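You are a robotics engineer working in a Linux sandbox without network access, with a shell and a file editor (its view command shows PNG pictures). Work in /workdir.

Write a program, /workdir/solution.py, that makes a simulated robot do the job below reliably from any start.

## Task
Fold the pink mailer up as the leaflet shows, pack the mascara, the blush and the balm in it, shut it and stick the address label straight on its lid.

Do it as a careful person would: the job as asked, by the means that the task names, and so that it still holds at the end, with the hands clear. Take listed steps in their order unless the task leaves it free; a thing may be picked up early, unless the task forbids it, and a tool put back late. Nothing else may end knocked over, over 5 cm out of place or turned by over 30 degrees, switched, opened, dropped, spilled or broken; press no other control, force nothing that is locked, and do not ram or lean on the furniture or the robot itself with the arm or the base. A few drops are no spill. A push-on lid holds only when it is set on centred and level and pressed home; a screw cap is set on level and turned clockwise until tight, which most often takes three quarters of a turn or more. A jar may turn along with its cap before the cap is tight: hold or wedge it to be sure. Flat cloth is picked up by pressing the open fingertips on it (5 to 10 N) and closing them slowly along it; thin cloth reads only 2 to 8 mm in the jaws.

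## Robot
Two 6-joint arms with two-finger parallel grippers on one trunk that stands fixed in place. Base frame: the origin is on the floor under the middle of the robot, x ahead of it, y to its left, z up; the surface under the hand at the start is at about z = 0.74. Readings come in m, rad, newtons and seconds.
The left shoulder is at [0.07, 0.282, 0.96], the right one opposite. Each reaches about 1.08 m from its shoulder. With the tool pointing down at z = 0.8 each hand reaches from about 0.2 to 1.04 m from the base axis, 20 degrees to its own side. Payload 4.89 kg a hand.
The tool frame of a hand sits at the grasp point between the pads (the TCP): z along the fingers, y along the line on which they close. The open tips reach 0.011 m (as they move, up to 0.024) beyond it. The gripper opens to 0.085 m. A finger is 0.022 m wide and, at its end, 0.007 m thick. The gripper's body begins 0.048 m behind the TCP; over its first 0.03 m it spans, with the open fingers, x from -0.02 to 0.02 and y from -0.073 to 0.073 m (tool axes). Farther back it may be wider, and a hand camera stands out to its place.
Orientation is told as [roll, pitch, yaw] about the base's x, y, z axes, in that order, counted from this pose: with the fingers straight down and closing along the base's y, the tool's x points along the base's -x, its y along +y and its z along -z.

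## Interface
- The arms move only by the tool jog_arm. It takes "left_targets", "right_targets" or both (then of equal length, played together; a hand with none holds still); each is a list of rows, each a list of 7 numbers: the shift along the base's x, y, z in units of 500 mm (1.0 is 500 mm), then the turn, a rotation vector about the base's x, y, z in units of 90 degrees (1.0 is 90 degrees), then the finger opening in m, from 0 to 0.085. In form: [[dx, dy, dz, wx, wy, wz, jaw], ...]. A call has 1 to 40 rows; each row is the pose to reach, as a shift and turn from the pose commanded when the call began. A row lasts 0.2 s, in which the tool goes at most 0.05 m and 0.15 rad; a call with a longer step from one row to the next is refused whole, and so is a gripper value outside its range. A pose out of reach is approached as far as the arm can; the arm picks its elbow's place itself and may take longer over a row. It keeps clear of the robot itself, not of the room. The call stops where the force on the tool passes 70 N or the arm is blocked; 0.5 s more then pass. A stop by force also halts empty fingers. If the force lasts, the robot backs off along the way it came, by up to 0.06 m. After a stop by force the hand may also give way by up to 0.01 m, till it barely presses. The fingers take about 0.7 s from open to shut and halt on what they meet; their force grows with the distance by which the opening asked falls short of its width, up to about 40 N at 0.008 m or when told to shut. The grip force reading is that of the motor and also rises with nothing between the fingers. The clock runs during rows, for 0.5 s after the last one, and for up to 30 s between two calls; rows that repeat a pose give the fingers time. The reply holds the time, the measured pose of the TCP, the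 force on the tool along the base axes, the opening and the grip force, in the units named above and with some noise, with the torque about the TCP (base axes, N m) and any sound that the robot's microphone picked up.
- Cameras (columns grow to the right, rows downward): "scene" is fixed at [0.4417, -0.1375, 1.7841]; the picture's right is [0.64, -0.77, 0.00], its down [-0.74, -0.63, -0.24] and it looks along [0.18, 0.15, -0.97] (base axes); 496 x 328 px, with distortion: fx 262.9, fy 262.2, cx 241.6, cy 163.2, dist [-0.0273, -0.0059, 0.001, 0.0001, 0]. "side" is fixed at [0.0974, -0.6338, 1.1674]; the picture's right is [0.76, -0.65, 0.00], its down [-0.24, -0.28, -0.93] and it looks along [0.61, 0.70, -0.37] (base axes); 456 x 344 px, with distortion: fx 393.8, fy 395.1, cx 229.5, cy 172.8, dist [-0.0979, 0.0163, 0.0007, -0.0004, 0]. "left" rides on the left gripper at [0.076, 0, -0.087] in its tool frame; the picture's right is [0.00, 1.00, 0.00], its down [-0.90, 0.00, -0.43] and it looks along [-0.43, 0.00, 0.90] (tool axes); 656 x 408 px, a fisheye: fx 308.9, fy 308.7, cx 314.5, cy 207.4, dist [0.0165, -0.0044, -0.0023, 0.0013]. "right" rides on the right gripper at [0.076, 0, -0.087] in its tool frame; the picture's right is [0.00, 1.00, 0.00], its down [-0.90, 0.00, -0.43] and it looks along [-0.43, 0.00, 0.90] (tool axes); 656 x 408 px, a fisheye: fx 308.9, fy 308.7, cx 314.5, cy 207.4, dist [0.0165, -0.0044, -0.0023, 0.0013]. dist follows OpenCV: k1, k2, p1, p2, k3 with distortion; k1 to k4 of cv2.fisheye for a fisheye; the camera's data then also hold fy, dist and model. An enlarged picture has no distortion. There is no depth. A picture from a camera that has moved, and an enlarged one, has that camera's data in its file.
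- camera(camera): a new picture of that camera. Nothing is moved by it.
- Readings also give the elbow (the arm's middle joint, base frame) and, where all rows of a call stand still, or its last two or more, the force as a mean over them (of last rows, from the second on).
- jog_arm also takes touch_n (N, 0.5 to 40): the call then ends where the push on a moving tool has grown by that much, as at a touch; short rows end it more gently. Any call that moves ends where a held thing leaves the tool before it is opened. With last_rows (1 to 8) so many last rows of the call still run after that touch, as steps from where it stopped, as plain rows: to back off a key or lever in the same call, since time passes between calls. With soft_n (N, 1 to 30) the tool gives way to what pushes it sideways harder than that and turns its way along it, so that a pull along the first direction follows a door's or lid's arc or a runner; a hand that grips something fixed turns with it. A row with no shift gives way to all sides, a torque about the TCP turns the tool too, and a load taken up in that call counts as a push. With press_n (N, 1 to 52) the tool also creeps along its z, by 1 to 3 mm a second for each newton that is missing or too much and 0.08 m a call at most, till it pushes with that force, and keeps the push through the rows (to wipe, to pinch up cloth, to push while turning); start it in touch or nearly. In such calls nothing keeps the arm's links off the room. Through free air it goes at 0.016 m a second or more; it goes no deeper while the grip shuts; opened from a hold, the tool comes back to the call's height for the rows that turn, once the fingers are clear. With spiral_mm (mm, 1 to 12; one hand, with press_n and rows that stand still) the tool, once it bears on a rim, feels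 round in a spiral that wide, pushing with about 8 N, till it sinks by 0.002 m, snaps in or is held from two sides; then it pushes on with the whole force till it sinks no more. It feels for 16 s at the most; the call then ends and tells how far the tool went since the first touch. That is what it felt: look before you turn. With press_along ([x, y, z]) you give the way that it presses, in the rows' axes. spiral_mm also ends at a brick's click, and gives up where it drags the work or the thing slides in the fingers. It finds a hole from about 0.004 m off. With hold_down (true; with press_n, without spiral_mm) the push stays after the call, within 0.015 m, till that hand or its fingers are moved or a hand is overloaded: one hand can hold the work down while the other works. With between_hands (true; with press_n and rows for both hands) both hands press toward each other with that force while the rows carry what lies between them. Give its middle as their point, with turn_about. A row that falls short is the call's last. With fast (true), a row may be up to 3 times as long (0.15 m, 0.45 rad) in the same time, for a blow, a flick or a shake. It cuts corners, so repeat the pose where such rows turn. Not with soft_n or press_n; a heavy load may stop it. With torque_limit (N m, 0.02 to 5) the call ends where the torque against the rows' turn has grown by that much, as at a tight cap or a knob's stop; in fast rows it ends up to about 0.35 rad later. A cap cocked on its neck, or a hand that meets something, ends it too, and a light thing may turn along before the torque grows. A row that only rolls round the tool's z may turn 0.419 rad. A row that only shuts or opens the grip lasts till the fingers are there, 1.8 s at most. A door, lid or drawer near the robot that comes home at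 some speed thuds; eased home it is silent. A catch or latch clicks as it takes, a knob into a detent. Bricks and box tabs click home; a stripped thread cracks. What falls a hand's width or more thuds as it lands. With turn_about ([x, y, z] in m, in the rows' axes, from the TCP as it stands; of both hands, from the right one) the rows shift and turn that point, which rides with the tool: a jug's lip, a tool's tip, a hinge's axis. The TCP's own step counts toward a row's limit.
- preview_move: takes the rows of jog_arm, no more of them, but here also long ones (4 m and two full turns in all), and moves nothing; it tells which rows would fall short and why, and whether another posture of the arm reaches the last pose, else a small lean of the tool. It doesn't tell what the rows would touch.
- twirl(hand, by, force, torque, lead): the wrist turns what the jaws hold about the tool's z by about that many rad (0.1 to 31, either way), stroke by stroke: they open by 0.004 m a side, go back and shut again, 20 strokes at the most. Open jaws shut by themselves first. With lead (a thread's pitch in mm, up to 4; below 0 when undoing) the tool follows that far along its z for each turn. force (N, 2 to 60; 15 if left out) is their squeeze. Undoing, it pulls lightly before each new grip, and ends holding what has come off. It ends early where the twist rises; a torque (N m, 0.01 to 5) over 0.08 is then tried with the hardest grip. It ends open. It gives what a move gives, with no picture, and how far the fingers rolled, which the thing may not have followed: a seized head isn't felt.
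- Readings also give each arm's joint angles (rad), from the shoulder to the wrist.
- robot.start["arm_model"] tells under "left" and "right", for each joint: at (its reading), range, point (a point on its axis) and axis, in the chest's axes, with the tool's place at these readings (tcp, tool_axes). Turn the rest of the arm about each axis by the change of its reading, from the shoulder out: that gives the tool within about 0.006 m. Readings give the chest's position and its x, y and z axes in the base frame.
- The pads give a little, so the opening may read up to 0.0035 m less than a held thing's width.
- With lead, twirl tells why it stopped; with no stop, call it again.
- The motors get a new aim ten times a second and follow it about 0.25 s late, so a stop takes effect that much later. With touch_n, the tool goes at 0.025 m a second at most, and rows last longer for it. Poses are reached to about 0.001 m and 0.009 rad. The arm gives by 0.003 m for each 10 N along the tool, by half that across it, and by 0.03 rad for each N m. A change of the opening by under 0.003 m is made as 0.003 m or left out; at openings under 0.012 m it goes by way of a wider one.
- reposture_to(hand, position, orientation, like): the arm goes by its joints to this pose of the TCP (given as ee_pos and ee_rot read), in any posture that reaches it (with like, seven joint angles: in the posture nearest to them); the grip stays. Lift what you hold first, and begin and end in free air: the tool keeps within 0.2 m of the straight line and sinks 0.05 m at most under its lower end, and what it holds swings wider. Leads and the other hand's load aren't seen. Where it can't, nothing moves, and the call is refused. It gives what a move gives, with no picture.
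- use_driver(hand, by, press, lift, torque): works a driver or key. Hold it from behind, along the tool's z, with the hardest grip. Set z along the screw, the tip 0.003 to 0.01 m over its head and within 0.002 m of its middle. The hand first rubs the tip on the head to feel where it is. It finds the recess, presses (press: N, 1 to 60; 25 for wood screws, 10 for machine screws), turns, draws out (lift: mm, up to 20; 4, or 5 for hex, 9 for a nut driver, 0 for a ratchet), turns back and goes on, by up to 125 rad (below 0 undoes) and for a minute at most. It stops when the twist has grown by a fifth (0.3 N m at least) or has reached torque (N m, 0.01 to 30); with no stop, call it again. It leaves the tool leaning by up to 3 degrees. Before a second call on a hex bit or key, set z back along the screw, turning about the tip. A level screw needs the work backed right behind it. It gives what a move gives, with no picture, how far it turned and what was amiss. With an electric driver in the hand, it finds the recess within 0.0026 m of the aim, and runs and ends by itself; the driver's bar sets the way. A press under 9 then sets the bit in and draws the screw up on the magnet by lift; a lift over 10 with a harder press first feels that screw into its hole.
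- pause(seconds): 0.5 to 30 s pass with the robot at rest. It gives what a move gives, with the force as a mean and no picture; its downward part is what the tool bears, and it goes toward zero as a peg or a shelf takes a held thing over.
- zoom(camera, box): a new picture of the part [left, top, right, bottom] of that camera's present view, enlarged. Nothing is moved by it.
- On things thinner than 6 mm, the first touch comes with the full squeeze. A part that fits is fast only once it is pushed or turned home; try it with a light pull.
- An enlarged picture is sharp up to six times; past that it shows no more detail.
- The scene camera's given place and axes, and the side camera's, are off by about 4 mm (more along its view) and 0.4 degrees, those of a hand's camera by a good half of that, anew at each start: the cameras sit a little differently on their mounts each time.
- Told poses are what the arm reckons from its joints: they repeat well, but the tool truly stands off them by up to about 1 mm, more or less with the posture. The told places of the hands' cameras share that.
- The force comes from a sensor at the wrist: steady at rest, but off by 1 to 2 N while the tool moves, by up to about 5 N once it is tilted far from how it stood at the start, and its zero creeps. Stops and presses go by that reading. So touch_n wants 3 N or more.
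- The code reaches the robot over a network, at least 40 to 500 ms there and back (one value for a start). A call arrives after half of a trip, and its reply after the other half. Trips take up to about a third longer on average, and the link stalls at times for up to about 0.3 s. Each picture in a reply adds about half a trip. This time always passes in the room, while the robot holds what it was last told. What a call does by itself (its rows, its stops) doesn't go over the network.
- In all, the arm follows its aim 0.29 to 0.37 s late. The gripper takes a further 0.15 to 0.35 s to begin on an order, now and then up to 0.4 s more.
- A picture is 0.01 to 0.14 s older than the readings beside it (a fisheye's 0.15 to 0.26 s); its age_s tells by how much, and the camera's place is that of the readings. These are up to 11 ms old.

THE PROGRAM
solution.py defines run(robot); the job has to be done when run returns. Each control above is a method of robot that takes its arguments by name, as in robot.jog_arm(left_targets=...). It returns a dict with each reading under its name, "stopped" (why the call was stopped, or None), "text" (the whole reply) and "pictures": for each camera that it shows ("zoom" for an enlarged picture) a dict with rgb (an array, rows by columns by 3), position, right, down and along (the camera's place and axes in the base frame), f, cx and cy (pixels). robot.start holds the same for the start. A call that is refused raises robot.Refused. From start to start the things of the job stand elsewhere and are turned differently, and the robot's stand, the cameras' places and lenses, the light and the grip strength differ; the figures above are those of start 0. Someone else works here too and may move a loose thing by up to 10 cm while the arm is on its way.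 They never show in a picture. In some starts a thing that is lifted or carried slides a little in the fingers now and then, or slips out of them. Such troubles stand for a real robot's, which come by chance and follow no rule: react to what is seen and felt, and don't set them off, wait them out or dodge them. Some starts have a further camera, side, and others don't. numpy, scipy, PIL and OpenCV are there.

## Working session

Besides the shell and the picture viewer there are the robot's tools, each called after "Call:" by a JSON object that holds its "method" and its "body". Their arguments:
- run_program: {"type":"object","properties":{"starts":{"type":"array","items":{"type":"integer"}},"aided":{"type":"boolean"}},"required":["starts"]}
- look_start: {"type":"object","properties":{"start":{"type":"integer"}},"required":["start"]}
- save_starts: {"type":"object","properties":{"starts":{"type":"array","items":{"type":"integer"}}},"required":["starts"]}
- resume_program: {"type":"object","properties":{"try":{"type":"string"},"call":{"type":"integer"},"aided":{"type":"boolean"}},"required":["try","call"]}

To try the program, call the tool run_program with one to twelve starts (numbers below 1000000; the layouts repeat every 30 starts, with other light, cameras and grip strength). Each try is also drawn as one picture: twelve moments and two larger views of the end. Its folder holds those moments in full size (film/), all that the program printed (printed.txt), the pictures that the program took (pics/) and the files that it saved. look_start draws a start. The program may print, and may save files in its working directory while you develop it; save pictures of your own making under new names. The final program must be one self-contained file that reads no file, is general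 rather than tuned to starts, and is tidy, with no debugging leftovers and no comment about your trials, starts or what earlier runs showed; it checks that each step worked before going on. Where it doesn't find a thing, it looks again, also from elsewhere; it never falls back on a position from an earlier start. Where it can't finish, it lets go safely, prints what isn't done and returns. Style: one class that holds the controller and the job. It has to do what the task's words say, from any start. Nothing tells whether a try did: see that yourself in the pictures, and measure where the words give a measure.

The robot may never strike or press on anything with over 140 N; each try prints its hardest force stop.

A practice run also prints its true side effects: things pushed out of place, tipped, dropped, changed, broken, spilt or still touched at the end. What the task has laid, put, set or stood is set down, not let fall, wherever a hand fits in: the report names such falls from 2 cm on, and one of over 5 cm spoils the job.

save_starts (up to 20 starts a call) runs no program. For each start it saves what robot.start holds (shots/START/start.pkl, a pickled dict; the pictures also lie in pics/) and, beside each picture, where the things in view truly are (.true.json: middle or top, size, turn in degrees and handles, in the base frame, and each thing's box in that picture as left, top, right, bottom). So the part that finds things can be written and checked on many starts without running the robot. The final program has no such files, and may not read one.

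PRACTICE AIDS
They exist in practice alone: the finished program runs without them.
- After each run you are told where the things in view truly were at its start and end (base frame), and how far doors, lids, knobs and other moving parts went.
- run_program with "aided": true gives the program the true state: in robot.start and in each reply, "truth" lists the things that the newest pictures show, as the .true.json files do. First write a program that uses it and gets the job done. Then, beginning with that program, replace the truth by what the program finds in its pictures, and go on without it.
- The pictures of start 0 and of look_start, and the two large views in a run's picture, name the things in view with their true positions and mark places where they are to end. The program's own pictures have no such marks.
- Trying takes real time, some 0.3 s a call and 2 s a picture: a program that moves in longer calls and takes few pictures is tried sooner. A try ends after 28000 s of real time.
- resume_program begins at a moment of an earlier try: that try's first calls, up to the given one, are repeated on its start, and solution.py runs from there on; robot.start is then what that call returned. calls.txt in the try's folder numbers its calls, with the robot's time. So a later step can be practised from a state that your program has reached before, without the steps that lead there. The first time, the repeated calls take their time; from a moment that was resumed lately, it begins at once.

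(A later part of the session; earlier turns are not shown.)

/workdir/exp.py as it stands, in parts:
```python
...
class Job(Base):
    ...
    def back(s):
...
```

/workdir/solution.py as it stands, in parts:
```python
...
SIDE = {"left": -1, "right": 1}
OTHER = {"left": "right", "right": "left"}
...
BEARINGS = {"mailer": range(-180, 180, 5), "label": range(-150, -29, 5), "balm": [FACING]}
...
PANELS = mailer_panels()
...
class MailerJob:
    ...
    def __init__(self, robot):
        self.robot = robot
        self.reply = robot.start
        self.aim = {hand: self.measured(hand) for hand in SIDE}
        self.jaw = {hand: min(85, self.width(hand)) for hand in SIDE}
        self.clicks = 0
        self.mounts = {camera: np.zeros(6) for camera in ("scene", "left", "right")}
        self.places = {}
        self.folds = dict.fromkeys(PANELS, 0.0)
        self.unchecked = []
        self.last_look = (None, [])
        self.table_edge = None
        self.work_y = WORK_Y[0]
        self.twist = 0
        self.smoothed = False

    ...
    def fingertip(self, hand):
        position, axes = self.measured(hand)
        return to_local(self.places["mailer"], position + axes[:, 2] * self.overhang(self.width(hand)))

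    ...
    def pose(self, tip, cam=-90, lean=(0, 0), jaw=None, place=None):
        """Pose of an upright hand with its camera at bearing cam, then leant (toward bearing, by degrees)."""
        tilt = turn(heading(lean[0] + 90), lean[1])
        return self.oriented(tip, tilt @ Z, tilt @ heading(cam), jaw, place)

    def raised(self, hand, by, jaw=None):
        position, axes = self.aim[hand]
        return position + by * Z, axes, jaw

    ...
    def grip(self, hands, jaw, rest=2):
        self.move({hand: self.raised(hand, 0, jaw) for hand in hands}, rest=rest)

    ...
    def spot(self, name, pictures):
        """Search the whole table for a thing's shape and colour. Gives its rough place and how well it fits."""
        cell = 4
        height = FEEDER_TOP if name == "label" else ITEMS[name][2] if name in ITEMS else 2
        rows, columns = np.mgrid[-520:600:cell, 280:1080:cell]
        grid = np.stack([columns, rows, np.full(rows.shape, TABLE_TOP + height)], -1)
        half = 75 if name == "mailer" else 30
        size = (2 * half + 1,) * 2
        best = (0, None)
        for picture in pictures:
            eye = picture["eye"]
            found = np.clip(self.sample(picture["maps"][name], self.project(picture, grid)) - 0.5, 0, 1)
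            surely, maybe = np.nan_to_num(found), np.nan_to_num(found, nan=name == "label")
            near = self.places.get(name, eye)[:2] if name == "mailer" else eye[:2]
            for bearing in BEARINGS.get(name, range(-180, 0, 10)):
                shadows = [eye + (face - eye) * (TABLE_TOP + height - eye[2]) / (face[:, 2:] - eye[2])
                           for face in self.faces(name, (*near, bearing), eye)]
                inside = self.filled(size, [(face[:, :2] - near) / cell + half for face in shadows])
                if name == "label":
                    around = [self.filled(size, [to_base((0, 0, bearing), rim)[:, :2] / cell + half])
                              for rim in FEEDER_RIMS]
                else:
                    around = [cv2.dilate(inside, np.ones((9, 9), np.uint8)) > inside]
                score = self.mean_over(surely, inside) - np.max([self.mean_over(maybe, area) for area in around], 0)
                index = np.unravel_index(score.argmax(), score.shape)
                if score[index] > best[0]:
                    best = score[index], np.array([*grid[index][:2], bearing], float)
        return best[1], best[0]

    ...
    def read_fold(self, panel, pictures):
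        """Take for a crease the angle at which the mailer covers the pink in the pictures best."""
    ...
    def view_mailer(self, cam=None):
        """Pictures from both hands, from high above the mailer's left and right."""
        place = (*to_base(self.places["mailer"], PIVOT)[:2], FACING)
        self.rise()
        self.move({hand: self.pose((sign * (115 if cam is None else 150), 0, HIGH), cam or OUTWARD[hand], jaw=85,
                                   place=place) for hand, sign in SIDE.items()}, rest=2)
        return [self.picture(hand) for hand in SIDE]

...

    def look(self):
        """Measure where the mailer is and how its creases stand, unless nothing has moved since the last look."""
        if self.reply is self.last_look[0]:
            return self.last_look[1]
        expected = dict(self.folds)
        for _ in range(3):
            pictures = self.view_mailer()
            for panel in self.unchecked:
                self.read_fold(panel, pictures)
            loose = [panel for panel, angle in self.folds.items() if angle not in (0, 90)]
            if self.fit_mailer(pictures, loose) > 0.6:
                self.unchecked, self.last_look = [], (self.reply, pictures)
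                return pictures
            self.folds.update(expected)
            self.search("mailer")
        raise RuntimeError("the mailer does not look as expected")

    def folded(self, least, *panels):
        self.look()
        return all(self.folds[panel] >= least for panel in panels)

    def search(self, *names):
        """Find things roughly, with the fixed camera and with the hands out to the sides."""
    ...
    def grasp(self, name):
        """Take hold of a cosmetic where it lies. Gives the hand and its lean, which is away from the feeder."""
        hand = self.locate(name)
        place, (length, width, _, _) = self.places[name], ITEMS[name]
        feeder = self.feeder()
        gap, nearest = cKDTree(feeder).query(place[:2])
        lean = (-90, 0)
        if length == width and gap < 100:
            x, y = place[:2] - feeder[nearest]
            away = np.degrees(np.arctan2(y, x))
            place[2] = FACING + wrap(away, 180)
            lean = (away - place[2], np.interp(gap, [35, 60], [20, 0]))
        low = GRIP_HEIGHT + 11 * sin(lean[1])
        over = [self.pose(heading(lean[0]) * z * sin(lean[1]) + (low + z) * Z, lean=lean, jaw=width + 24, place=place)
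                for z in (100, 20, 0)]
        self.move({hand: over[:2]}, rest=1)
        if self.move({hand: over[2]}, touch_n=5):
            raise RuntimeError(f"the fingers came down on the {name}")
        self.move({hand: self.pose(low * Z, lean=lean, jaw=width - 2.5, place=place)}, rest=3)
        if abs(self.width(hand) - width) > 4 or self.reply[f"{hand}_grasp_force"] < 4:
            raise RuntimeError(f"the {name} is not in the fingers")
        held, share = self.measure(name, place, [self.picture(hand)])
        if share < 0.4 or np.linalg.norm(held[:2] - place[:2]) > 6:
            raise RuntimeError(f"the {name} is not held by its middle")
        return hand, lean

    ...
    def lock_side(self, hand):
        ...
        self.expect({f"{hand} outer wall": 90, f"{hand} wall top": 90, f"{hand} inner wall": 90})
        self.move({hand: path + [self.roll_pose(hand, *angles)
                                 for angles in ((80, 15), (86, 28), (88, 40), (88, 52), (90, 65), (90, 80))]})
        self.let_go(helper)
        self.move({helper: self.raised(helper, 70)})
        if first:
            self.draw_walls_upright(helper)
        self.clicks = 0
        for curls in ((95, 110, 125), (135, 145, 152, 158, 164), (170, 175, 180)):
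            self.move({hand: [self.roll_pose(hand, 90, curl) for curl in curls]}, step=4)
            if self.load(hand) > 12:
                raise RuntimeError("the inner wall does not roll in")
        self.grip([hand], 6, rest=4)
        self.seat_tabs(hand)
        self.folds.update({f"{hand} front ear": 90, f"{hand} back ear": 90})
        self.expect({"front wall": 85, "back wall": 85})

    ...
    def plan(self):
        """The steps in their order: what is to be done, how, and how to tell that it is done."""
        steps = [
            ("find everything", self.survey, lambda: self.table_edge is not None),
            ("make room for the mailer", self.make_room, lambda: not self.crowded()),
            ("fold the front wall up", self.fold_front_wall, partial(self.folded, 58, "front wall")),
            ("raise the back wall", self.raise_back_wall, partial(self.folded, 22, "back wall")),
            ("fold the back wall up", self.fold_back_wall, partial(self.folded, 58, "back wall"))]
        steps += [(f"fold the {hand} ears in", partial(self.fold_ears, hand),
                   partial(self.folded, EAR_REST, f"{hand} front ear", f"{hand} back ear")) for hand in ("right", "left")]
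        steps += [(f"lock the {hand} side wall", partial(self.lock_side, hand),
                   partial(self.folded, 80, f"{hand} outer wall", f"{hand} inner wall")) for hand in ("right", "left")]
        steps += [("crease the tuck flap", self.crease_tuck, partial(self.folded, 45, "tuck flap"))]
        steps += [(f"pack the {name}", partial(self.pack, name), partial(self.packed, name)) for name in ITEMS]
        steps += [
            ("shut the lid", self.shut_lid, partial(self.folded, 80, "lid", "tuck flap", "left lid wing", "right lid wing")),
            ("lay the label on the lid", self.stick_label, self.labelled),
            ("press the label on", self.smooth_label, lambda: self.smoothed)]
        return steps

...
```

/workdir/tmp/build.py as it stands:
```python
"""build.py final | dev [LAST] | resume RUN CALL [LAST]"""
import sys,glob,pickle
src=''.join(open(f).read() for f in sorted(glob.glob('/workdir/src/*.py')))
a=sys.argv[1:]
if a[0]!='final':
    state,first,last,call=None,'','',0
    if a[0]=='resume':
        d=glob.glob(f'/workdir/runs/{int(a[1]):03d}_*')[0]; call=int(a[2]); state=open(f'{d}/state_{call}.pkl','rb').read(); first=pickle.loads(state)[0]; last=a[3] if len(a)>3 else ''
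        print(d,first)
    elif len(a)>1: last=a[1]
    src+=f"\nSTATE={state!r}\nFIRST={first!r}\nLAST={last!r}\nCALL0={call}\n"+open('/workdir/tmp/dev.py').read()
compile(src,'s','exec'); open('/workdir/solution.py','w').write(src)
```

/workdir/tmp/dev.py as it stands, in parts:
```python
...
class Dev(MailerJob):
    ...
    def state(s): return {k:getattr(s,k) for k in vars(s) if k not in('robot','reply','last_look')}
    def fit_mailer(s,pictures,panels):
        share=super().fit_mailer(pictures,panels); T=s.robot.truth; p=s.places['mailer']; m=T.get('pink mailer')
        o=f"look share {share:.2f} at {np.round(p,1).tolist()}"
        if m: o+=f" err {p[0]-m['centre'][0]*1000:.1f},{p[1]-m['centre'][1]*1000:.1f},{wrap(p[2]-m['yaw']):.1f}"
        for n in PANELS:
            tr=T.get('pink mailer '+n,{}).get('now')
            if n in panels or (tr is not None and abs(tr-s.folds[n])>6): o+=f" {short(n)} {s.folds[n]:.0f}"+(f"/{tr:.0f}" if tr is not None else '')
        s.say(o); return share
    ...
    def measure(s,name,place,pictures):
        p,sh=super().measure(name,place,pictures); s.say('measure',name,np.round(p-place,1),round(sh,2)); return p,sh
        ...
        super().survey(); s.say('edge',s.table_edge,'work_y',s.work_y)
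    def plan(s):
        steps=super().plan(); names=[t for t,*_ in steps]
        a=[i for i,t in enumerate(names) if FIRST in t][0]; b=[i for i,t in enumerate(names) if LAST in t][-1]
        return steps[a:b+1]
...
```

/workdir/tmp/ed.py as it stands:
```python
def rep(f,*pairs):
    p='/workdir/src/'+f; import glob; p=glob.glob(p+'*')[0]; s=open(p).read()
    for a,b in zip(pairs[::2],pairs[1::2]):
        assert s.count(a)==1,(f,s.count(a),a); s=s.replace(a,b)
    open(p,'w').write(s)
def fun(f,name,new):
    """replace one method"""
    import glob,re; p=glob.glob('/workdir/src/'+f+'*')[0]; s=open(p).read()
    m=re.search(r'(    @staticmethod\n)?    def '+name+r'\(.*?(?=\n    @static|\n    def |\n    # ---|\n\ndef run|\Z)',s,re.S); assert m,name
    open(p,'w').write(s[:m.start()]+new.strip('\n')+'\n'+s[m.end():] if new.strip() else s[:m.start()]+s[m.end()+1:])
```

```bash
cd /workdir
cat > tmp/p.py <<'E'
import sys; sys.path.insert(0,'tmp')
from ed import *
rep('e','''        self.clicks = 0
        for curls''','''        for curls''','''        self.seat_tabs(hand)
''','''        self.seat_tabs(hand, 2 if first else 4)
''')
fun('e','seat_tabs','''
    def seat_tabs(self, hand, clicks):
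        """Press the tabs of the pinched wall into their slots, until so many have been heard to click in all."""
        sign, helper = SIDE[hand], OTHER[hand]
        x = self.fingertip(hand)[0]

        def at(tip, lean=60):
            return self.pose(tip, lean=(90 + sign * 97, lean), jaw=0)

        self.move({helper: [self.raised(helper, max(0, 110 - self.fingertip(helper)[2])), at((-sign * 50, -5, 130), 25),
                            at((sign * 10, 15, 110)), at((x - sign * 20, 30, 88)), at((x + sign * 2, 30, 79))]}, rest=1)
        self.move({helper: at((x + sign * 3.5, 30, 59))}, step=3, rest=1)
        self.grip([hand], 25, rest=3)
        self.grip([hand], 6, rest=3)
        self.move({helper: [at((x, 30, 85)), at((-sign * 60, 0, 140), 40), at((-sign * 150, -20, 180), 20)]})
        self.grip([hand], 25)
        x = self.fingertip(hand)[0]
        self.move({hand: self.raised(hand, 75)})
        for inward in (1, 3, 0):
            if self.clicks >= clicks:
                break
            over, onto = (self.pose((x - sign * inward, -3, z), jaw=0) for z in (85, 50))
            self.move({hand: over}, rest=3)
            self.move({hand: onto}, step=4, touch_n=30)
            self.move({hand: over})

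    def locked(self, hand, clicks):
        return self.folded(80, f"{hand} outer wall") and self.clicks >= clicks
''')
rep('f','''        steps += [(f"lock the {hand} side wall", partial(self.lock_side, hand),
                   partial(self.folded, 80, f"{hand} outer wall", f"{hand} inner wall")) for hand in ("right", "left")]
''','''        # The left wing is already bent a little; it clears the left flap only while the lid still leans back.
        steps += [(f"lock the {hand} side wall", partial(self.lock_side, hand), partial(self.locked, hand, clicks))
                  for hand, clicks in (("left", 2), ("right", 4))]
''')
rep('c','''            for bearing in BEARINGS.get(name, range(-180, 0, 10)):
''','''            for bearing in bearings:
''','''        best = (0, None)
        for picture in pictures:
            eye''','''        bearings = BEARINGS.get(name, range(-180, 0, 10))
        if name == "mailer" and self.folds["back wall"] > 15:
            bearings = self.places[name][2] + np.arange(-40, 41, 5)
        best = (0, None)
        for picture in pictures:
            eye''')
fun('c','look','''
    def look(self):
        """Measure where the mailer is and how its creases stand, unless nothing has moved since the last look."""
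        if self.reply is self.last_look[0]:
            return self.last_look[1]
        place, folds = self.places["mailer"], dict(self.folds)
        for least in (0.7, 0.65, 0.55):
            pictures = self.view_mailer()
            for doubtful in (self.unchecked, 2 * list(PANELS)[1:]):
                for panel in doubtful:
                    self.read_fold(panel, pictures)
                loose = [panel for panel, angle in self.folds.items() if angle not in (0, 90)]
                if self.fit_mailer(pictures, loose) > least:
                    self.unchecked, self.last_look = [], (self.reply, pictures)
                    return pictures
            self.places["mailer"], self.folds = place, dict(folds)
            self.search("mailer")
        raise RuntimeError("the mailer does not look as expected")
''')
rep('d','''        held, share = self.measure(name, place, [self.picture(hand)])
        if share < 0.4 or np.linalg.norm(held[:2] - place[:2]) > 6:
            raise RuntimeError(f"the {name} is not held by its middle")
''','''        if length > width:
            held, share = self.measure(name, place, [self.picture(hand)])
            if share < 0.4 or np.linalg.norm(held[:2] - place[:2]) > 6:
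                raise RuntimeError(f"the {name} is not held by its middle")
''')
E
python3 tmp/p.py
python3 - <<'E'
s=open('/workdir/tmp/dev.py').read()
s=s.replace('''    def plan(s):''','''    def snap(s,tag):
        for h in SIDE:
            old=s.reply; sh=s.robot.camera(camera=h)['pictures'][h]
            pickle.dump((sh,s.state(),dict(s.robot.truth),{k:v for k,v in old.items() if k.startswith(('left','right'))}),open(f'snap_{s.robot.n}_{tag}_{h}.pkl','wb'))
    def move(s,paths,*a,**k):
        r=super().move(paths,*a,**k); fr=[f.name for f in traceback.extract_stack()]
        if 'stick_label' in fr and (fr[-2] in('approach_label','grip') or k.get('carrying')): s.snap('label')
        return r
    def plan(s):''')
open('/workdir/tmp/dev.py','w').write(s)
s=open('/workdir/tmp/build.py').read()
s=s.replace("glob.glob(f'/workdir/runs/{int(a[1]):03d}_*')[0]","f'/workdir/runs/{a[1]}'")
open('/workdir/tmp/build.py','w').write(s)
E
python3 tmp/build.py dev && grep -n "def lock_side" -A32 solution.py | head -40; nproc
```

```text
880:    def lock_side(self, hand):
881-        """Stand a side wall up, roll its inner wall over the ears and press its tabs into their slots."""
882-        helper = OTHER[hand]
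883-        first = self.folds[f"{helper} outer wall"] < 80
884-        jutting = all(abs(self.edge_y(sign * 215) + SIDES_DEPTH) < 12 for sign in SIDE.values())
885-        if first and any(map(self.lies_flat, SIDE)) and not jutting:
886-            self.unchecked += ["left outer wall", "right outer wall"]
887-            self.bring(self.table_edge + SIDES_DEPTH)
888-        if self.lies_flat(helper):
889-            self.raise_flap(helper)
890-            if not self.folded(20, f"{helper} outer wall"):
891-                raise RuntimeError("the other flap did not stay up")
892-        path = self.lift_flap(hand, 70)
893-        self.pin_base(helper)
894-        self.expect({f"{hand} outer wall": 90, f"{hand} wall top": 90, f"{hand} inner wall": 90})
895-        self.move({hand: path + [self.roll_pose(hand, *angles)
896-                                 for angles in ((80, 15), (86, 28), (88, 40), (88, 52), (90, 65), (90, 80))]})
897-        self.let_go(helper)
898-        self.move({helper: self.raised(helper, 70)})
899-        if first:
900-            self.draw_walls_upright(helper)
901-        for curls in ((95, 110, 125), (135, 145, 152, 158, 164), (170, 175, 180)):
902-            self.move({hand: [self.roll_pose(hand, 90, curl) for curl in curls]}, step=4)
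903-            if self.load(hand) > 12:
904-                raise RuntimeError("the inner wall does not roll in")
905-        self.grip([hand], 6, rest=4)
906-        self.seat_tabs(hand, 2 if first else 4)
907-        self.folds.update({f"{hand} front ear": 90, f"{hand} back ear": 90})
908-        self.expect({"front wall": 85, "back wall": 85})
909-
910-    def seat_tabs(self, hand, clicks):
911-        """Press the tabs of the pinched wall into their slots, until so many have been heard to click in all."""
912-        sign, helper = SIDE[hand], OTHER[hand]
2
```

Call:
{"method": "run_program", "body": {"starts": [3,13,14,19,25,29], "aided": true}}

```text
start 3: the program ran to its end; ended at 615 s after 256 calls; force stops 0; side effects: none; picture: runs/058_start3/film.png
truly, at the start (base frame, m): pink mailer middle [0.634, 0.009, 0.741], turned 116.0 degrees; mascara middle [0.621, 0.385, 0.749], turned 121.0 degrees; pink mailer inside top [0.63, 0.007, 0.743], turned 116.0 degrees; blush middle [0.484, 0.336, 0.748], turned -98.0 degrees; balm middle [0.516, -0.283, 0.748], turned -41.0 degrees; address label middle [0.807, -0.313, 0.815], turned -108.0 degrees; pink mailer left back ear middle [0.606, -0.146, 0.741], turned to 0.0 degrees (shut 90.0, open 0.0); pink mailer left inner wall middle [0.722, -0.176, 0.741], turned to 0.0 degrees (shut 90.0, open 0.0); pink mailer left wall top middle [0.707, -0.145, 0.741], turned to 0.0 degrees (shut 90.0, open 0.0); pink mailer left lid wing middle [0.516, -0.175, 0.741], turned to 0.0 degrees (shut 90.0, open 0.0); pink mailer left outer wall middle [0.692, -0.113, 0.741], turned to 0.0 degrees (shut 90.0, open 0.0); pink mailer back wall middle [0.549, -0.032, 0.741], turned to -0.0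 degrees (shut 90.0, open 0.0); label feeder middle [0.841, -0.323, 0.777], turned -108.0 degrees; pink mailer left front ear middle [0.771, -0.067, 0.741], turned to -0.0 degrees (shut 90.0, open 0.0); pink mailer lid middle [0.467, -0.071, 0.741], turned to -0.0 degrees (shut 90.0, open 0.0); pink mailer right inner wall middle [0.545, 0.193, 0.741], turned to 0.0 degrees (shut 90.0, open 0.0)
truly, at the end (base frame, m): pink mailer middle [0.417, 0.021, 0.741], turned -90.0 degrees; mascara middle [0.621, 0.385, 0.749], turned 121.0 degrees; pink mailer inside top [0.421, 0.021, 0.743], turned -90.0 degrees; blush middle [0.484, 0.336, 0.748], turned -98.0 degrees; balm middle [0.516, -0.283, 0.748], turned -41.0 degrees; address label middle [0.807, -0.313, 0.815], turned -108.0 degrees; pink mailer tuck flap middle [0.48, 0.021, 0.952], turned to 1.1 degrees (shut 90.0, open 0.0); pink mailer left lid wing middle [0.466, 0.131, 0.865], turned to 39.1 degrees (shut 90.0, open 0.0); pink mailer right lid wing middle [0.478, -0.095, 0.865], turned to 1.3 degrees (shut 90.0, open 0.0); pink mailer lid middle [0.48, 0.021, 0.864], turned to 0.6 degrees (shut 90.0, open 0.0); pink mailer left wall top middle [0.418, 0.121, 0.805], turned to 84.2 degrees (shut 90.0, open 0.0); pink mailer right wall top middle [0.416, -0.079, 0.804], turned to 93.7 degrees (shut 90.0, open 0.0); pink mailer left back ear middle [0.452, 0.121, 0.772], turned to 89.5 degrees (shut 90.0, open 0.0); pink mailer right back ear middle [0.45, -0.079, 0.772], turned to 89.5 degrees (shut 90.0, open 0.0); pink mailer left inner wall middle [0.417, 0.118, 0.774], turned to 95.1 degrees (shut 90.0, open 0.0); pink mailer left outer wall middle [0.418, 0.125, 0.773], turned to 89.6 degrees (shut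 90.0, open 0.0)
truly, parts that move: pink mailer left back ear turns from 90 (shut) to 0 (open) degrees: 0 at the start, -0.9 to 143.7 on the way, 89.5 at the end; pink mailer left inner wall turns from 90 (shut) to 0 (open) degrees: 0 at the start, 0 to 109.6 on the way, 95.1 at the end; pink mailer left wall top turns from 90 (shut) to 0 (open) degrees: 0 at the start, -0.1 to 98.9 on the way, 84.2 at the end; pink mailer left lid wing turns from 90 (shut) to 0 (open) degrees: 0 at the start, 0 to 98.1 on the way, 39.1 at the end; pink mailer left outer wall turns from 90 (shut) to 0 (open) degrees: 0 at the start, 0 to 101 on the way, 89.6 at the end; pink mailer back wall turns from 90 (shut) to 0 (open) degrees: -0 at the start, -0.4 to 89.1 on the way, 89.1 at the end; pink mailer left front ear turns from 90 (shut) to 0 (open) degrees: -0 at the start, -1.2 to 139 on the way, 89.5 at the end; pink mailer lid turns from 90 (shut) to 0 (open) degrees: -0 at the start, -7.5 to 9.7 on the way, 0.6 at the end
Could not crease the tuck flap: the fingers came down on the wall
Could not crease the tuck flap: the fingers came down on the wall
Could not crease the tuck flap: the fingers came down on the wall
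Giving up (no success in 3 tries). Not done: crease the tuck flap; pack the blush; pack the mascara; pack the balm; shut the lid; lay the label on the lid; press the label on
calls 256 t=614 real 832s M417,21,-90 LLwing=39 LWtop=84 LIwall=95 RWtop=94 RIwall=86

start 13: the program ran to its end; ended at 452 s after 191 calls; force stops 0; side effects: none; picture: runs/058_start13/film.png
truly, at the start (base frame, m): pink mailer middle [0.546, 0.097, 0.741], turned -108.0 degrees; mascara middle [0.74, 0.313, 0.749], turned 124.0 degrees; pink mailer inside top [0.55, 0.096, 0.743], turned -108.0 degrees; blush middle [0.475, 0.353, 0.748], turned 41.0 degrees; balm middle [0.487, -0.218, 0.748], turned -38.0 degrees; address label middle [0.58, -0.31, 0.815], turned -70.0 degrees; pink mailer left inner wall middle [0.61, 0.291, 0.741], turned to 0.0 degrees (shut 90.0, open 0.0); pink mailer left wall top middle [0.599, 0.258, 0.741], turned to 0.0 degrees (shut 90.0, open 0.0); pink mailer left outer wall middle [0.588, 0.225, 0.741], turned to 0.0 degrees (shut 90.0, open 0.0); label feeder middle [0.613, -0.298, 0.777], turned -70.0 degrees; pink mailer left back ear middle [0.673, 0.19, 0.741], turned to 0.0 degrees (shut 90.0, open 0.0); pink mailer right inner wall middle [0.483, -0.097, 0.741], turned to 0.0 degrees (shut 90.0, open 0.0); pink mailer right wall top middle [0.494, -0.065, 0.741], turned to 0.0 degrees (shut 90.0, open 0.0); pink mailer right back ear middle [0.594, -0.053, 0.741], turned to 0.0 degrees (shut 90.0, open 0.0); pink mailer right outer wall middle [0.504, -0.031, 0.741], turned to 0.0 degrees (shut 90.0, open 0.0); pink mailer left front ear middle [0.499, 0.247, 0.741], turned to -0.0 degrees (shut 90.0, open 0.0)
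truly, at the end (base frame, m): pink mailer middle [0.418, 0.047, 0.741], turned -88.0 degrees; mascara middle [0.74, 0.313, 0.749], turned 124.0 degrees; pink mailer inside top [0.422, 0.047, 0.743], turned -88.0 degrees; blush middle [0.475, 0.353, 0.748], turned 41.0 degrees; balm middle [0.47, -0.23, 0.748], turned -38.0 degrees; address label middle [0.58, -0.31, 0.815], turned -70.0 degrees; pink mailer left lid wing middle [0.519, 0.161, 0.859], turned to 37.6 degrees (shut 90.0, open 0.0); pink mailer tuck flap middle [0.575, 0.052, 0.929], turned to 1.2 degrees (shut 90.0, open 0.0); pink mailer right lid wing middle [0.539, -0.065, 0.852], turned to 1.3 degrees (shut 90.0, open 0.0); pink mailer left inner wall middle [0.414, 0.163, 0.821], turned to 65.1 degrees (shut 90.0, open 0.0); pink mailer lid middle [0.535, 0.051, 0.851], turned to -1.2 degrees (shut 90.0, open 0.0); pink mailer left wall top middle [0.413, 0.186, 0.797], turned to 17.0 degrees (shut 90.0, open 0.0); pink mailer left back ear middle [0.465, 0.156, 0.78], turned to 73.4 degrees (shut 90.0, open 0.0); pink mailer right back ear middle [0.476, -0.067, 0.779], turned to 56.0 degrees (shut 90.0, open 0.0); pink mailer right inner wall middle [0.424, -0.144, 0.792], turned to 1.1 degrees (shut 90.0, open 0.0); pink mailer right wall top middle [0.423, -0.114, 0.774], turned to 1.0 degrees (shut 90.0, open 0.0)
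truly, parts that move: pink mailer left inner wall turns from 90 (shut) to 0 (open) degrees: 0 at the start, 0 to 110.5 on the way, 65.1 at the end; pink mailer left wall top turns from 90 (shut) to 0 (open) degrees: 0 at the start, -0.1 to 28.9 on the way, 17 at the end; pink mailer left outer wall turns from 90 (shut) to 0 (open) degrees: 0 at the start, 0 to 101.7 on the way, 56.6 at the end; pink mailer left back ear turns from 90 (shut) to 0 (open) degrees: 0 at the start, -0.9 to 140.2 on the way, 73.4 at the end; pink mailer right inner wall turns from 90 (shut) to 0 (open) degrees: 0 at the start, 0 to 1.4 on the way, 1.1 at the end; pink mailer right wall top turns from 90 (shut) to 0 (open) degrees: 0 at the start, -0.1 to 1.3 on the way, 1 at the end; pink mailer right back ear turns from 90 (shut) to 0 (open) degrees: 0 at the start, -1 to 135 on the way, 56 at the end; pink mailer right outer wall turns from 90 (shut) to 0 (open) degrees: 0 at the start, 0 to 40 on the way, 29.6 at the end
Could not lock the left side wall: the inner wall does not roll in
Could not lock the left side wall: a pose was out of reach
Could not lock the left side wall: a pose was out of reach
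Giving up (no success in 3 tries). Not done: lock the left side wall; lock the right side wall; crease the tuck flap; pack the blush; pack the mascara; pack the balm; shut the lid; lay the label on the lid; press the label on
calls 191 t=451 real 570s M418,47,-88 Fwall=69 Bwall=64 LFear=74 LBear=73 LLwing=38 LOwall=57 LWtop=17 LIwall=65 RFear=70 RBear=56 ROwall=30

start 14: the program ran to its end; ended at 49 s after 30 calls; force stops 0; side effects: none; picture: runs/058_start14/film.png
truly, at the start (base frame, m): pink mailer middle [0.658, 0.011, 0.741], turned -69.0 degrees; mascara middle [0.836, 0.354, 0.749], turned 80.0 degrees; pink mailer inside top [0.662, 0.013, 0.743], turned -69.0 degrees; blush middle [0.606, 0.342, 0.748], turned -39.0 degrees; balm middle [0.866, -0.134, 0.748], turned -162.0 degrees; address label middle [0.772, -0.293, 0.815], turned -107.0 degrees; pink mailer left inner wall middle [0.584, 0.202, 0.741], turned to 0.0 degrees (shut 90.0, open 0.0); pink mailer left wall top middle [0.597, 0.17, 0.741], turned to 0.0 degrees (shut 90.0, open 0.0); pink mailer left back ear middle [0.698, 0.163, 0.741], turned to 0.0 degrees (shut 90.0, open 0.0); pink mailer left outer wall middle [0.609, 0.137, 0.741], turned to 0.0 degrees (shut 90.0, open 0.0); pink mailer left lid wing middle [0.789, 0.186, 0.741], turned to 0.0 degrees (shut 90.0, open 0.0); pink mailer left front ear middle [0.527, 0.097, 0.741], turned to -0.0 degrees (shut 90.0, open 0.0); pink mailer right front ear middle [0.619, -0.141, 0.741], turned to -0.0 degrees (shut 90.0, open 0.0); pink mailer front wall middle [0.572, -0.022, 0.741], turned to 0.0 degrees (shut 90.0, open 0.0); pink mailer back wall middle [0.745, 0.045, 0.741], turned to -0.0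 degrees (shut 90.0, open 0.0); pink mailer right outer wall middle [0.707, -0.114, 0.741], turned to 0.0 degrees (shut 90.0, open 0.0)
truly, at the end (base frame, m): pink mailer middle [0.658, 0.011, 0.742], turned -69.0 degrees; mascara middle [0.836, 0.354, 0.749], turned 80.0 degrees; pink mailer inside top [0.662, 0.013, 0.743], turned -69.0 degrees; blush middle [0.606, 0.342, 0.748], turned -39.0 degrees; balm middle [0.754, 0.193, 0.751], turned -162.0 degrees; address label middle [0.772, -0.293, 0.815], turned -107.0 degrees; pink mailer left lid wing middle [0.789, 0.186, 0.742], turned to -0.0 degrees (shut 90.0, open 0.0); pink mailer left back ear middle [0.698, 0.163, 0.742], turned to 0.0 degrees (shut 90.0, open 0.0); pink mailer lid middle [0.83, 0.078, 0.742], turned to 0.0 degrees (shut 90.0, open 0.0); pink mailer back wall middle [0.745, 0.045, 0.742], turned to -0.0 degrees (shut 90.0, open 0.0); pink mailer left outer wall middle [0.609, 0.137, 0.742], turned to 0.0 degrees (shut 90.0, open 0.0); pink mailer left wall top middle [0.597, 0.17, 0.742], turned to -0.0 degrees (shut 90.0, open 0.0); pink mailer left inner wall middle [0.584, 0.202, 0.742], turned to 0.0 degrees (shut 90.0, open 0.0); pink mailer tuck flap middle [0.912, 0.11, 0.742], turned to -0.0 degrees (shut 90.0, open 0.0); pink mailer left front ear middle [0.527, 0.097, 0.742], turned to 0.0 degrees (shut 90.0, open 0.0); pink mailer right lid wing middle [0.873, -0.029, 0.742], turned to 0.0 degrees (shut 90.0, open 0.0)
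truly, parts that move: pink mailer left inner wall turns from 90 (shut) to 0 (open) degrees: 0 at the start, 0 to 0 on the way, 0 at the end; pink mailer left wall top turns from 90 (shut) to 0 (open) degrees: 0 at the start, 0 to 0 on the way, -0 at the end; pink mailer left back ear turns from 90 (shut) to 0 (open) degrees: 0 at the start, 0 to 0 on the way, 0 at the end; pink mailer left outer wall turns from 90 (shut) to 0 (open) degrees: 0 at the start, 0 to 0 on the way, 0 at the end; pink mailer left lid wing turns from 90 (shut) to 0 (open) degrees: 0 at the start, 0 to 0 on the way, -0 at the end; pink mailer left front ear turns from 90 (shut) to 0 (open) degrees: -0 at the start, -0 to -0 on the way, 0 at the end; pink mailer right front ear turns from 90 (shut) to 0 (open) degrees: -0 at the start, -0 to -0 on the way, -0 at the end; pink mailer front wall turns from 90 (shut) to 0 (open) degrees: 0 at the start, 0 to 0 on the way, 0 at the end
Could not make room for the mailer: a pose was out of reach
Giving up (a pose was out of reach). Not done: make room for the mailer; fold the front wall up; raise the back wall; fold the back wall up; fold the right ears in; fold the left ears in; lock the left side wall; lock the right side wall; crease the tuck flap; pack the blush; pack the mascara; pack the balm; shut the lid; lay the label on the lid; press the label on
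calls 30 t=49 real 56s M658,11,-69

start 19: the program ran to its end; ended at 460 s after 189 calls; force stops 0; side effects: gv box on the floor; picture: runs/058_start19/film.png
truly, at the start (base frame, m): pink mailer middle [0.576, 0.08, 0.741], turned -110.0 degrees; mascara middle [0.752, 0.288, 0.749], turned -107.0 degrees; pink mailer inside top [0.58, 0.078, 0.743], turned -110.0 degrees; blush middle [0.836, 0.269, 0.748], turned -91.0 degrees; balm middle [0.534, -0.28, 0.748], turned 15.0 degrees; address label middle [0.686, -0.251, 0.815], turned -110.0 degrees; pink mailer left inner wall middle [0.648, 0.271, 0.741], turned to 0.0 degrees (shut 90.0, open 0.0); pink mailer right inner wall middle [0.505, -0.112, 0.741], turned to 0.0 degrees (shut 90.0, open 0.0); pink mailer left wall top middle [0.636, 0.239, 0.741], turned to 0.0 degrees (shut 90.0, open 0.0); pink mailer right wall top middle [0.517, -0.08, 0.741], turned to 0.0 degrees (shut 90.0, open 0.0); pink mailer left front ear middle [0.535, 0.231, 0.741], turned to -0.0 degrees (shut 90.0, open 0.0); pink mailer right outer wall middle [0.529, -0.047, 0.741], turned to 0.0 degrees (shut 90.0, open 0.0); pink mailer right back ear middle [0.618, -0.072, 0.741], turned to 0.0 degrees (shut 90.0, open 0.0); pink mailer left outer wall middle [0.624, 0.206, 0.741], turned to 0.0 degrees (shut 90.0, open 0.0); label feeder middle [0.719, -0.263, 0.777], turned -110.0 degrees; pink mailer right front ear middle [0.446, -0.008, 0.741], turned to -0.0 degrees (shut 90.0, open 0.0)
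truly, at the end (base frame, m): pink mailer middle [0.324, 0.418, 0.001], turned 162.0 degrees; mascara middle [0.74, 0.369, 0.749], turned -107.0 degrees; pink mailer inside top [0.323, 0.414, 0.003], turned 162.0 degrees; blush middle [0.85, 0.331, 0.748], turned -91.0 degrees; balm middle [0.534, -0.28, 0.748], turned 15.0 degrees; address label middle [0.686, -0.251, 0.815], turned -110.0 degrees; label feeder middle [0.719, -0.263, 0.777], turned -110.0 degrees
truly, parts that move: pink mailer left inner wall turns from 90 (shut) to 0 (open) degrees: 0 at the start, 0 to 122.2 on the way, 119.6 at the end; pink mailer right inner wall turns from 90 (shut) to 0 (open) degrees: 0 at the start, 0 to 1.4 on the way, 1 at the end; pink mailer left wall top turns from 90 (shut) to 0 (open) degrees: 0 at the start, 0 to 70.7 on the way, 60 at the end; pink mailer right wall top turns from 90 (shut) to 0 (open) degrees: 0 at the start, 0 to 1.3 on the way, 0.9 at the end; pink mailer left front ear turns from 90 (shut) to 0 (open) degrees: -0 at the start, -1.1 to 141 on the way, 89.9 at the end; pink mailer right outer wall turns from 90 (shut) to 0 (open) degrees: 0 at the start, 0 to 40.4 on the way, 9.8 at the end; pink mailer right back ear turns from 90 (shut) to 0 (open) degrees: 0 at the start, -0.9 to 131 on the way, 68.6 at the end; pink mailer left outer wall turns from 90 (shut) to 0 (open) degrees: 0 at the start, 0 to 101.1 on the way, 90.4 at the end
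Giving up (not found: mailer). Not done: lock the left side wall; lock the right side wall; crease the tuck flap; pack the blush; pack the mascara; pack the balm; shut the lid; lay the label on the lid; press the label on
calls 189 t=458 real 598s M324,418,162 Fwall=82 Bwall=82 LLwing=29 LWtop=60 LIwall=120 RFear=72 RBear=69 ROwall=10

start 25: the program ran to its end; ended at 433 s after 201 calls; force stops 0; side effects: gv box on the floor; picture: runs/058_start25/film.png
truly, at the start (base frame, m): pink mailer middle [0.625, 0.084, 0.741], turned -151.0 degrees; mascara middle [0.763, 0.361, 0.749], turned -84.0 degrees; pink mailer inside top [0.627, 0.08, 0.743], turned -151.0 degrees; blush middle [0.465, 0.253, 0.748], turned -10.0 degrees; balm middle [0.513, -0.349, 0.748], turned 111.0 degrees; address label middle [0.743, -0.282, 0.815], turned -74.0 degrees; label feeder middle [0.776, -0.272, 0.777], turned -74.0 degrees; pink mailer tuck flap middle [0.758, -0.154, 0.741], turned to -0.0 degrees (shut 90.0, open 0.0); pink mailer left front ear middle [0.692, 0.226, 0.741], turned to -0.0 degrees (shut 90.0, open 0.0); pink mailer right lid wing middle [0.615, -0.134, 0.741], turned to 0.0 degrees (shut 90.0, open 0.0); pink mailer lid middle [0.715, -0.078, 0.741], turned to -0.0 degrees (shut 90.0, open 0.0); pink mailer front wall middle [0.58, 0.165, 0.741], turned to 0.0 degrees (shut 90.0, open 0.0); pink mailer left wall top middle [0.774, 0.166, 0.741], turned to 0.0 degrees (shut 90.0, open 0.0); pink mailer left outer wall middle [0.743, 0.149, 0.741], turned to 0.0 degrees (shut 90.0, open 0.0); pink mailer left inner wall middle [0.804, 0.183, 0.741], turned to 0.0 degrees (shut 90.0, open 0.0); pink mailer left lid wing middle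 [0.816, -0.022, 0.741], turned to 0.0 degrees (shut 90.0, open 0.0)
truly, at the end (base frame, m): pink mailer middle [0.446, 0.403, 0.002], turned -24.0 degrees; mascara middle [0.763, 0.361, 0.749], turned -84.0 degrees; blush middle [0.468, 0.33, 0.748], turned -10.0 degrees; balm middle [0.513, -0.349, 0.748], turned 111.0 degrees; address label middle [0.743, -0.282, 0.815], turned -74.0 degrees; label feeder middle [0.776, -0.272, 0.777], turned -74.0 degrees
truly, parts that move: pink mailer tuck flap turns from 90 (shut) to 0 (open) degrees: -0 at the start, -0 to 1.6 on the way, 1.3 at the end; pink mailer left front ear turns from 90 (shut) to 0 (open) degrees: -0 at the start, -0.4 to 141.5 on the way, 89.9 at the end; pink mailer right lid wing turns from 90 (shut) to 0 (open) degrees: 0 at the start, 0 to 1.4 on the way, 1.3 at the end; pink mailer lid turns from 90 (shut) to 0 (open) degrees: -0 at the start, -2.7 to 9.5 on the way, -2.7 at the end; pink mailer front wall turns from 90 (shut) to 0 (open) degrees: 0 at the start, 0 to 134.3 on the way, 82.5 at the end; pink mailer left wall top turns from 90 (shut) to 0 (open) degrees: 0 at the start, -0.1 to 70.7 on the way, 60 at the end; pink mailer left outer wall turns from 90 (shut) to 0 (open) degrees: 0 at the start, 0 to 101.3 on the way, 90.4 at the end; pink mailer left inner wall turns from 90 (shut) to 0 (open) degrees: 0 at the start, 0 to 119.6 on the way, 119.6 at the end
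Giving up (not found: mailer). Not done: lock the left side wall; lock the right side wall; crease the tuck flap; pack the blush; pack the mascara; pack the balm; shut the lid; lay the label on the lid; press the label on
calls 201 t=433 real 579s M446,403,-24 Fwall=82 Bwall=82 lid=-3 LLwing=40 LWtop=60 LIwall=120 RFear=72 RBear=70 ROwall=9

start 29: the program ran to its end; ended at 732 s after 302 calls; force stops 0; side effects: none; picture: runs/058_start29/film.png
truly, at the start (base frame, m): pink mailer middle [0.695, 0.011, 0.741], turned -137.0 degrees; mascara middle [0.613, 0.328, 0.749], turned -71.0 degrees; pink mailer inside top [0.697, 0.008, 0.743], turned -137.0 degrees; blush middle [0.798, 0.27, 0.748], turned -41.0 degrees; balm middle [0.628, -0.225, 0.748], turned -116.0 degrees; address label middle [0.739, -0.312, 0.815], turned -97.0 degrees; pink mailer right inner wall middle [0.546, -0.13, 0.741], turned to 0.0 degrees (shut 90.0, open 0.0); pink mailer right wall top middle [0.571, -0.106, 0.741], turned to 0.0 degrees (shut 90.0, open 0.0); pink mailer right outer wall middle [0.597, -0.082, 0.741], turned to 0.0 degrees (shut 90.0, open 0.0); pink mailer right back ear middle [0.665, -0.143, 0.741], turned to 0.0 degrees (shut 90.0, open 0.0); pink mailer right front ear middle [0.539, -0.01, 0.741], turned to -0.0 degrees (shut 90.0, open 0.0); pink mailer right lid wing middle [0.738, -0.203, 0.741], turned to 0.0 degrees (shut 90.0, open 0.0); pink mailer back wall middle [0.759, -0.057, 0.741], turned to -0.0 degrees (shut 90.0, open 0.0); pink mailer front wall middle [0.631, 0.078, 0.741], turned to 0.0 degrees (shut 90.0, open 0.0); label feeder middle [0.774, -0.317, 0.777], turned -97.0 degrees; pink mailer left front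 ear middle [0.724, 0.165, 0.741], turned to -0.0 degrees (shut 90.0, open 0.0)
truly, at the end (base frame, m): pink mailer middle [0.464, 0.02, 0.741], turned -91.0 degrees; mascara middle [0.62, 0.349, 0.749], turned -71.0 degrees; pink mailer inside top [0.468, 0.02, 0.743], turned -91.0 degrees; blush middle [0.798, 0.29, 0.748], turned -42.0 degrees; balm middle [0.6, -0.28, 0.748], turned -115.0 degrees; address label middle [0.739, -0.312, 0.815], turned -97.0 degrees; pink mailer tuck flap middle [0.528, 0.019, 0.952], turned to 1.2 degrees (shut 90.0, open 0.0); pink mailer right lid wing middle [0.525, -0.096, 0.865], turned to 1.2 degrees (shut 90.0, open 0.0); pink mailer left lid wing middle [0.514, 0.129, 0.866], turned to 40.6 degrees (shut 90.0, open 0.0); pink mailer lid middle [0.528, 0.019, 0.864], turned to 0.4 degrees (shut 90.0, open 0.0); pink mailer right wall top middle [0.463, -0.08, 0.805], turned to 87.7 degrees (shut 90.0, open 0.0); pink mailer left wall top middle [0.466, 0.12, 0.805], turned to 79.8 degrees (shut 90.0, open 0.0); pink mailer right back ear middle [0.497, -0.08, 0.772], turned to 89.5 degrees (shut 90.0, open 0.0); pink mailer left back ear middle [0.501, 0.12, 0.772], turned to 89.5 degrees (shut 90.0, open 0.0); pink mailer right inner wall middle [0.463, -0.076, 0.774], turned to 91.6 degrees (shut 90.0, open 0.0); pink mailer left inner wall middle [0.466, 0.117, 0.775], turned to 99.4 degrees (shut 90.0, open 0.0)
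truly, parts that move: pink mailer right inner wall turns from 90 (shut) to 0 (open) degrees: 0 at the start, 0 to 109.3 on the way, 91.6 at the end; pink mailer right wall top turns from 90 (shut) to 0 (open) degrees: 0 at the start, 0 to 99.4 on the way, 87.7 at the end; pink mailer right outer wall turns from 90 (shut) to 0 (open) degrees: 0 at the start, 0 to 90.4 on the way, 89.6 at the end; pink mailer right back ear turns from 90 (shut) to 0 (open) degrees: 0 at the start, -0.9 to 133.7 on the way, 89.5 at the end; pink mailer right front ear turns from 90 (shut) to 0 (open) degrees: -0 at the start, -0.1 to 139.2 on the way, 89.5 at the end; pink mailer right lid wing turns from 90 (shut) to 0 (open) degrees: 0 at the start, 0 to 1.2 on the way, 1.2 at the end; pink mailer back wall turns from 90 (shut) to 0 (open) degrees: -0 at the start, -0.4 to 89.1 on the way, 89.1 at the end; pink mailer front wall turns from 90 (shut) to 0 (open) degrees: 0 at the start, 0 to 134.1 on the way, 89.2 at the end
Could not find everything: the label cannot be made out
Could not find everything: the label cannot be made out
Could not crease the tuck flap: the fingers came down on the wall
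Could not crease the tuck flap: the fingers came down on the wall
Could not crease the tuck flap: the fingers came down on the wall
Giving up (no success in 3 tries). Not done: crease the tuck flap; pack the blush; pack the mascara; pack the balm; shut the lid; lay the label on the lid; press the label on
calls 302 t=730 real 895s M464,20,-91 LLwing=41 LWtop=80 LIwall=99 RWtop=88 RIwall=92
```

```bash
cd /workdir
cat > tmp/lg.sh <<'E'
#!/bin/bash
# lg.sh run_start from to [width]
awk -v a=$2 -v b=$3 '/^[0-9]/{n=$1} n>=a&&n<=b' runs/$1/log.txt | grep -v '## spot' | sed -e 's/jog_arm t=[0-9]* //' -e 's/<[a-z_]*:[0-9]*//' -e 's/ the readings are.*|/ |/' -e 's/STOP stopped in row \([0-9]*\)[^:]*: \(.\{20\}\)[^|]*\(heard:[^|]*\)|/STOP\1 \2 \3|/' -e 's/STOP stopped in row \([0-9]*\)[^:]*: \(.\{20\}\)[^|]*|/STOP\1 \2|/' -e 's/ g[0-9]* / /g' -e 's/wall=/w/g' -e 's/ear=/e/g' -e 's/top=/t/g' -e 's/wing=/g/g' | cut -c1-${4:-190}
E
grep -n STEP runs/058_start19/log.txt | tail -2; tmp/lg.sh 058_start19 152 176 200; grep STEP runs/058_start25/log.txt | tail -1
```

```text
126:## STEP fold the left ears in call 121
139:## STEP lock the left side wall call 134
152 draw_walls_upright:877 R[101,1,46] F[0,1,2] w27.5 STOP20 the held thing left | M469,89,-90 Fw60 Bw59 LLg39 LWt40 LIw33 RFe87 RBe73 ROw35
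153 draw_walls_upright:877 R[101,0,44] F[-1,0,6] w28.4 | M469,89,-90 Fw60 Bw59 LLg39 LWt40 LIw33 RFe88 RBe73 ROw35
154 lock_side:902 L[-79,-22,38] F[-1,0,3] w53.7 R[101,0,43] F[0,0,4] w28.4 | M468,89,-90 Fw60 Bw59 LBe94 LLg39 LWt57 LIw72 RFe88 RBe70 ROw35
155 lock_side:902 L[-91,-27,15] F[2,2,8] w25.9 R[101,0,43] F[-1,0,5] w28.4 | M467,90,-90 tilt2 Fw60 Bw59 LLg39 LWt51 LIw110 RFe87 RBe70 ROw32
156 lock_side:902 L[-100,-28,13] F[-2,0,0] w10.0 R[101,0,43] F[0,0,5] w28.1 | M465,92,-90 tilt1 Fw60 Bw59 LLg39 LWt56 LIw122 RFe88 RBe70 ROw30
157 grip:251 L[-101,-28,13] F[-3,0,0] w9.7 R[101,0,43] F[0,0,5] w28.1 | M465,92,-90 tilt1 Fw60 Bw59 LLg39 LWt59 LIw121 RFe88 RBe70 ROw29
158 seat_tabs:918 R[-102,30,78] F[-3,1,1] w0.0 | M467,92,-90 tilt1 Bw82 LLg29 LWt60 LIw120 RFe88 RBe70 ROw29
159 seat_tabs:920 R[-103,30,71] F[-3,3,32] w0.0 | M466,91,-90 Bw83 LLg29 LWt62 LIw117 RFe88 RBe70 ROw29
160 grip:251 L[-100,-28,14] F[0,-1,0] w25.7 R[-103,30,71] F[-2,3,29] w0.0 | M466,91,-90 Fw83 Bw83 LLg29 LWt69 LIw102 RFe88 RBe70 ROw29
161 grip:251 L[-100,-28,14] F[-3,1,2] w9.2 R[-103,30,71] F[-3,3,29] w0.0 | M466,91,-90 Fw83 Bw83 LLg29 LWt71 LIw109 RFe88 RBe70 ROw29
162 seat_tabs:923 L[-100,-28,14] F[-1,-1,4] w9.2 R[150,-19,179] F[-1,1,0] w0.0 | M466,91,-90 Fw83 Bw83 LLg29 LWt70 LIw110 RFe88 RBe70 ROw29
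163 grip:251 L[-99,-28,14] F[-1,0,0] w25.1 | M465,98,-91 Fw82 Bw82 LLg29 LWt58 LIw105 RFe88 RBe70 ROw29
164 seat_tabs:926 L[-100,-28,89] F[0,1,-1] w25.1 | M446,102,-92 tilt35 Fw82 Bw82 LLg29 LWt56 LIw105 RFe72 RBe70 ROw29
165 seat_tabs:931 L[-99,-3,85] F[-1,0,0] w9.2 | M475,90,-90 tilt34 Fw82 Bw82 LLg29 LWt59 LIw120 RFe72 RBe70 ROw29
166 seat_tabs:932 L[-98,-2,53] F[0,-3,6] w9.2 | M482,89,-90 tilt22 Fw82 Bw82 LLg29 LWt60 LIw120 RFe72 RBe70 ROw29
167 seat_tabs:933 L[-98,-3,85] F[0,0,-1] w9.2 | M481,90,-90 tilt23 Fw82 Bw82 LLg29 LWt60 LIw120 RFe72 RBe70 ROw29
168 seat_tabs:931 L[-96,-3,85] F[0,0,-1] w9.2 | M481,87,-90 tilt23 Fw82 Bw82 LLg29 LWt60 LIw120 RFe72 RBe70 ROw29
169 seat_tabs:932 L[-96,-3,53] F[-1,-2,6] w9.2 | M482,87,-90 tilt22 Fw82 Bw82 LLg29 LWt60 LIw120 RFe72 RBe70 ROw29
170 seat_tabs:933 L[-96,-3,85] F[0,1,-1] w9.2 | M482,87,-90 tilt23 Fw82 Bw82 LLg29 LWt60 LIw120 RFe72 RBe70 ROw29
171 seat_tabs:931 L[-99,-3,85] F[0,0,0] w9.2 | M481,91,-90 tilt23 Fw82 Bw82 LLg29 LWt60 LIw120 RFe72 RBe70 ROw29
172 seat_tabs:932 L[-99,-2,52] F[-1,-1,5] w9.2 | M482,91,-90 tilt22 Fw82 Bw82 LLg29 LWt60 LIw120 RFe72 RBe70 ROw29
173 seat_tabs:933 L[-99,-3,85] F[0,0,-1] w9.2 | M482,90,-90 tilt22 Fw82 Bw82 LLg29 LWt60 LIw120 RFe72 RBe70 ROw29
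174 rise:270 L[-100,-3,267] F[0,0,-2] w9.2 R[150,-20,267] F[-1,1,0] w0.0 | M481,91,-90 tilt22 Fw82 Bw82 LLg29 LWt60 LIw120 RFe72 RBe69 ROw10
175 view_mailer:490 L[-115,51,291] F[-1,0,0] w85.3 R[115,50,289] F[-1,0,-1] w85.3 g0heard: thud, thud, thud | M324,418,162 Fw82 Bw82 LLg29 LWt60 LIw120 RFe72 RBe69 ROw10
## look share 0.02 at [442.8, 88.0, -95.6] err 118.8,-330.0,102.4 Fwall 100/82 Bwall 100/82 LLwing 38/29 LOwall 100/90 LWtop 90/60 LIwall 90/120 RFear 74/72 RBear 69/69 ROwall 41/10
## look share 0.01 at [443.7, 88.2, -97.8] err 119.7,-329.8,100.2 Fwall 101/82 Bwall 90/82 LLwing 10/29 LOwall 100/90 LWtop 90/60 LIwall 90/120 RFear 90/72 RBear 90/69 ROwall 100/10 RWtop 100/1 RIwall
## STEP lock the left side wall call 134
```

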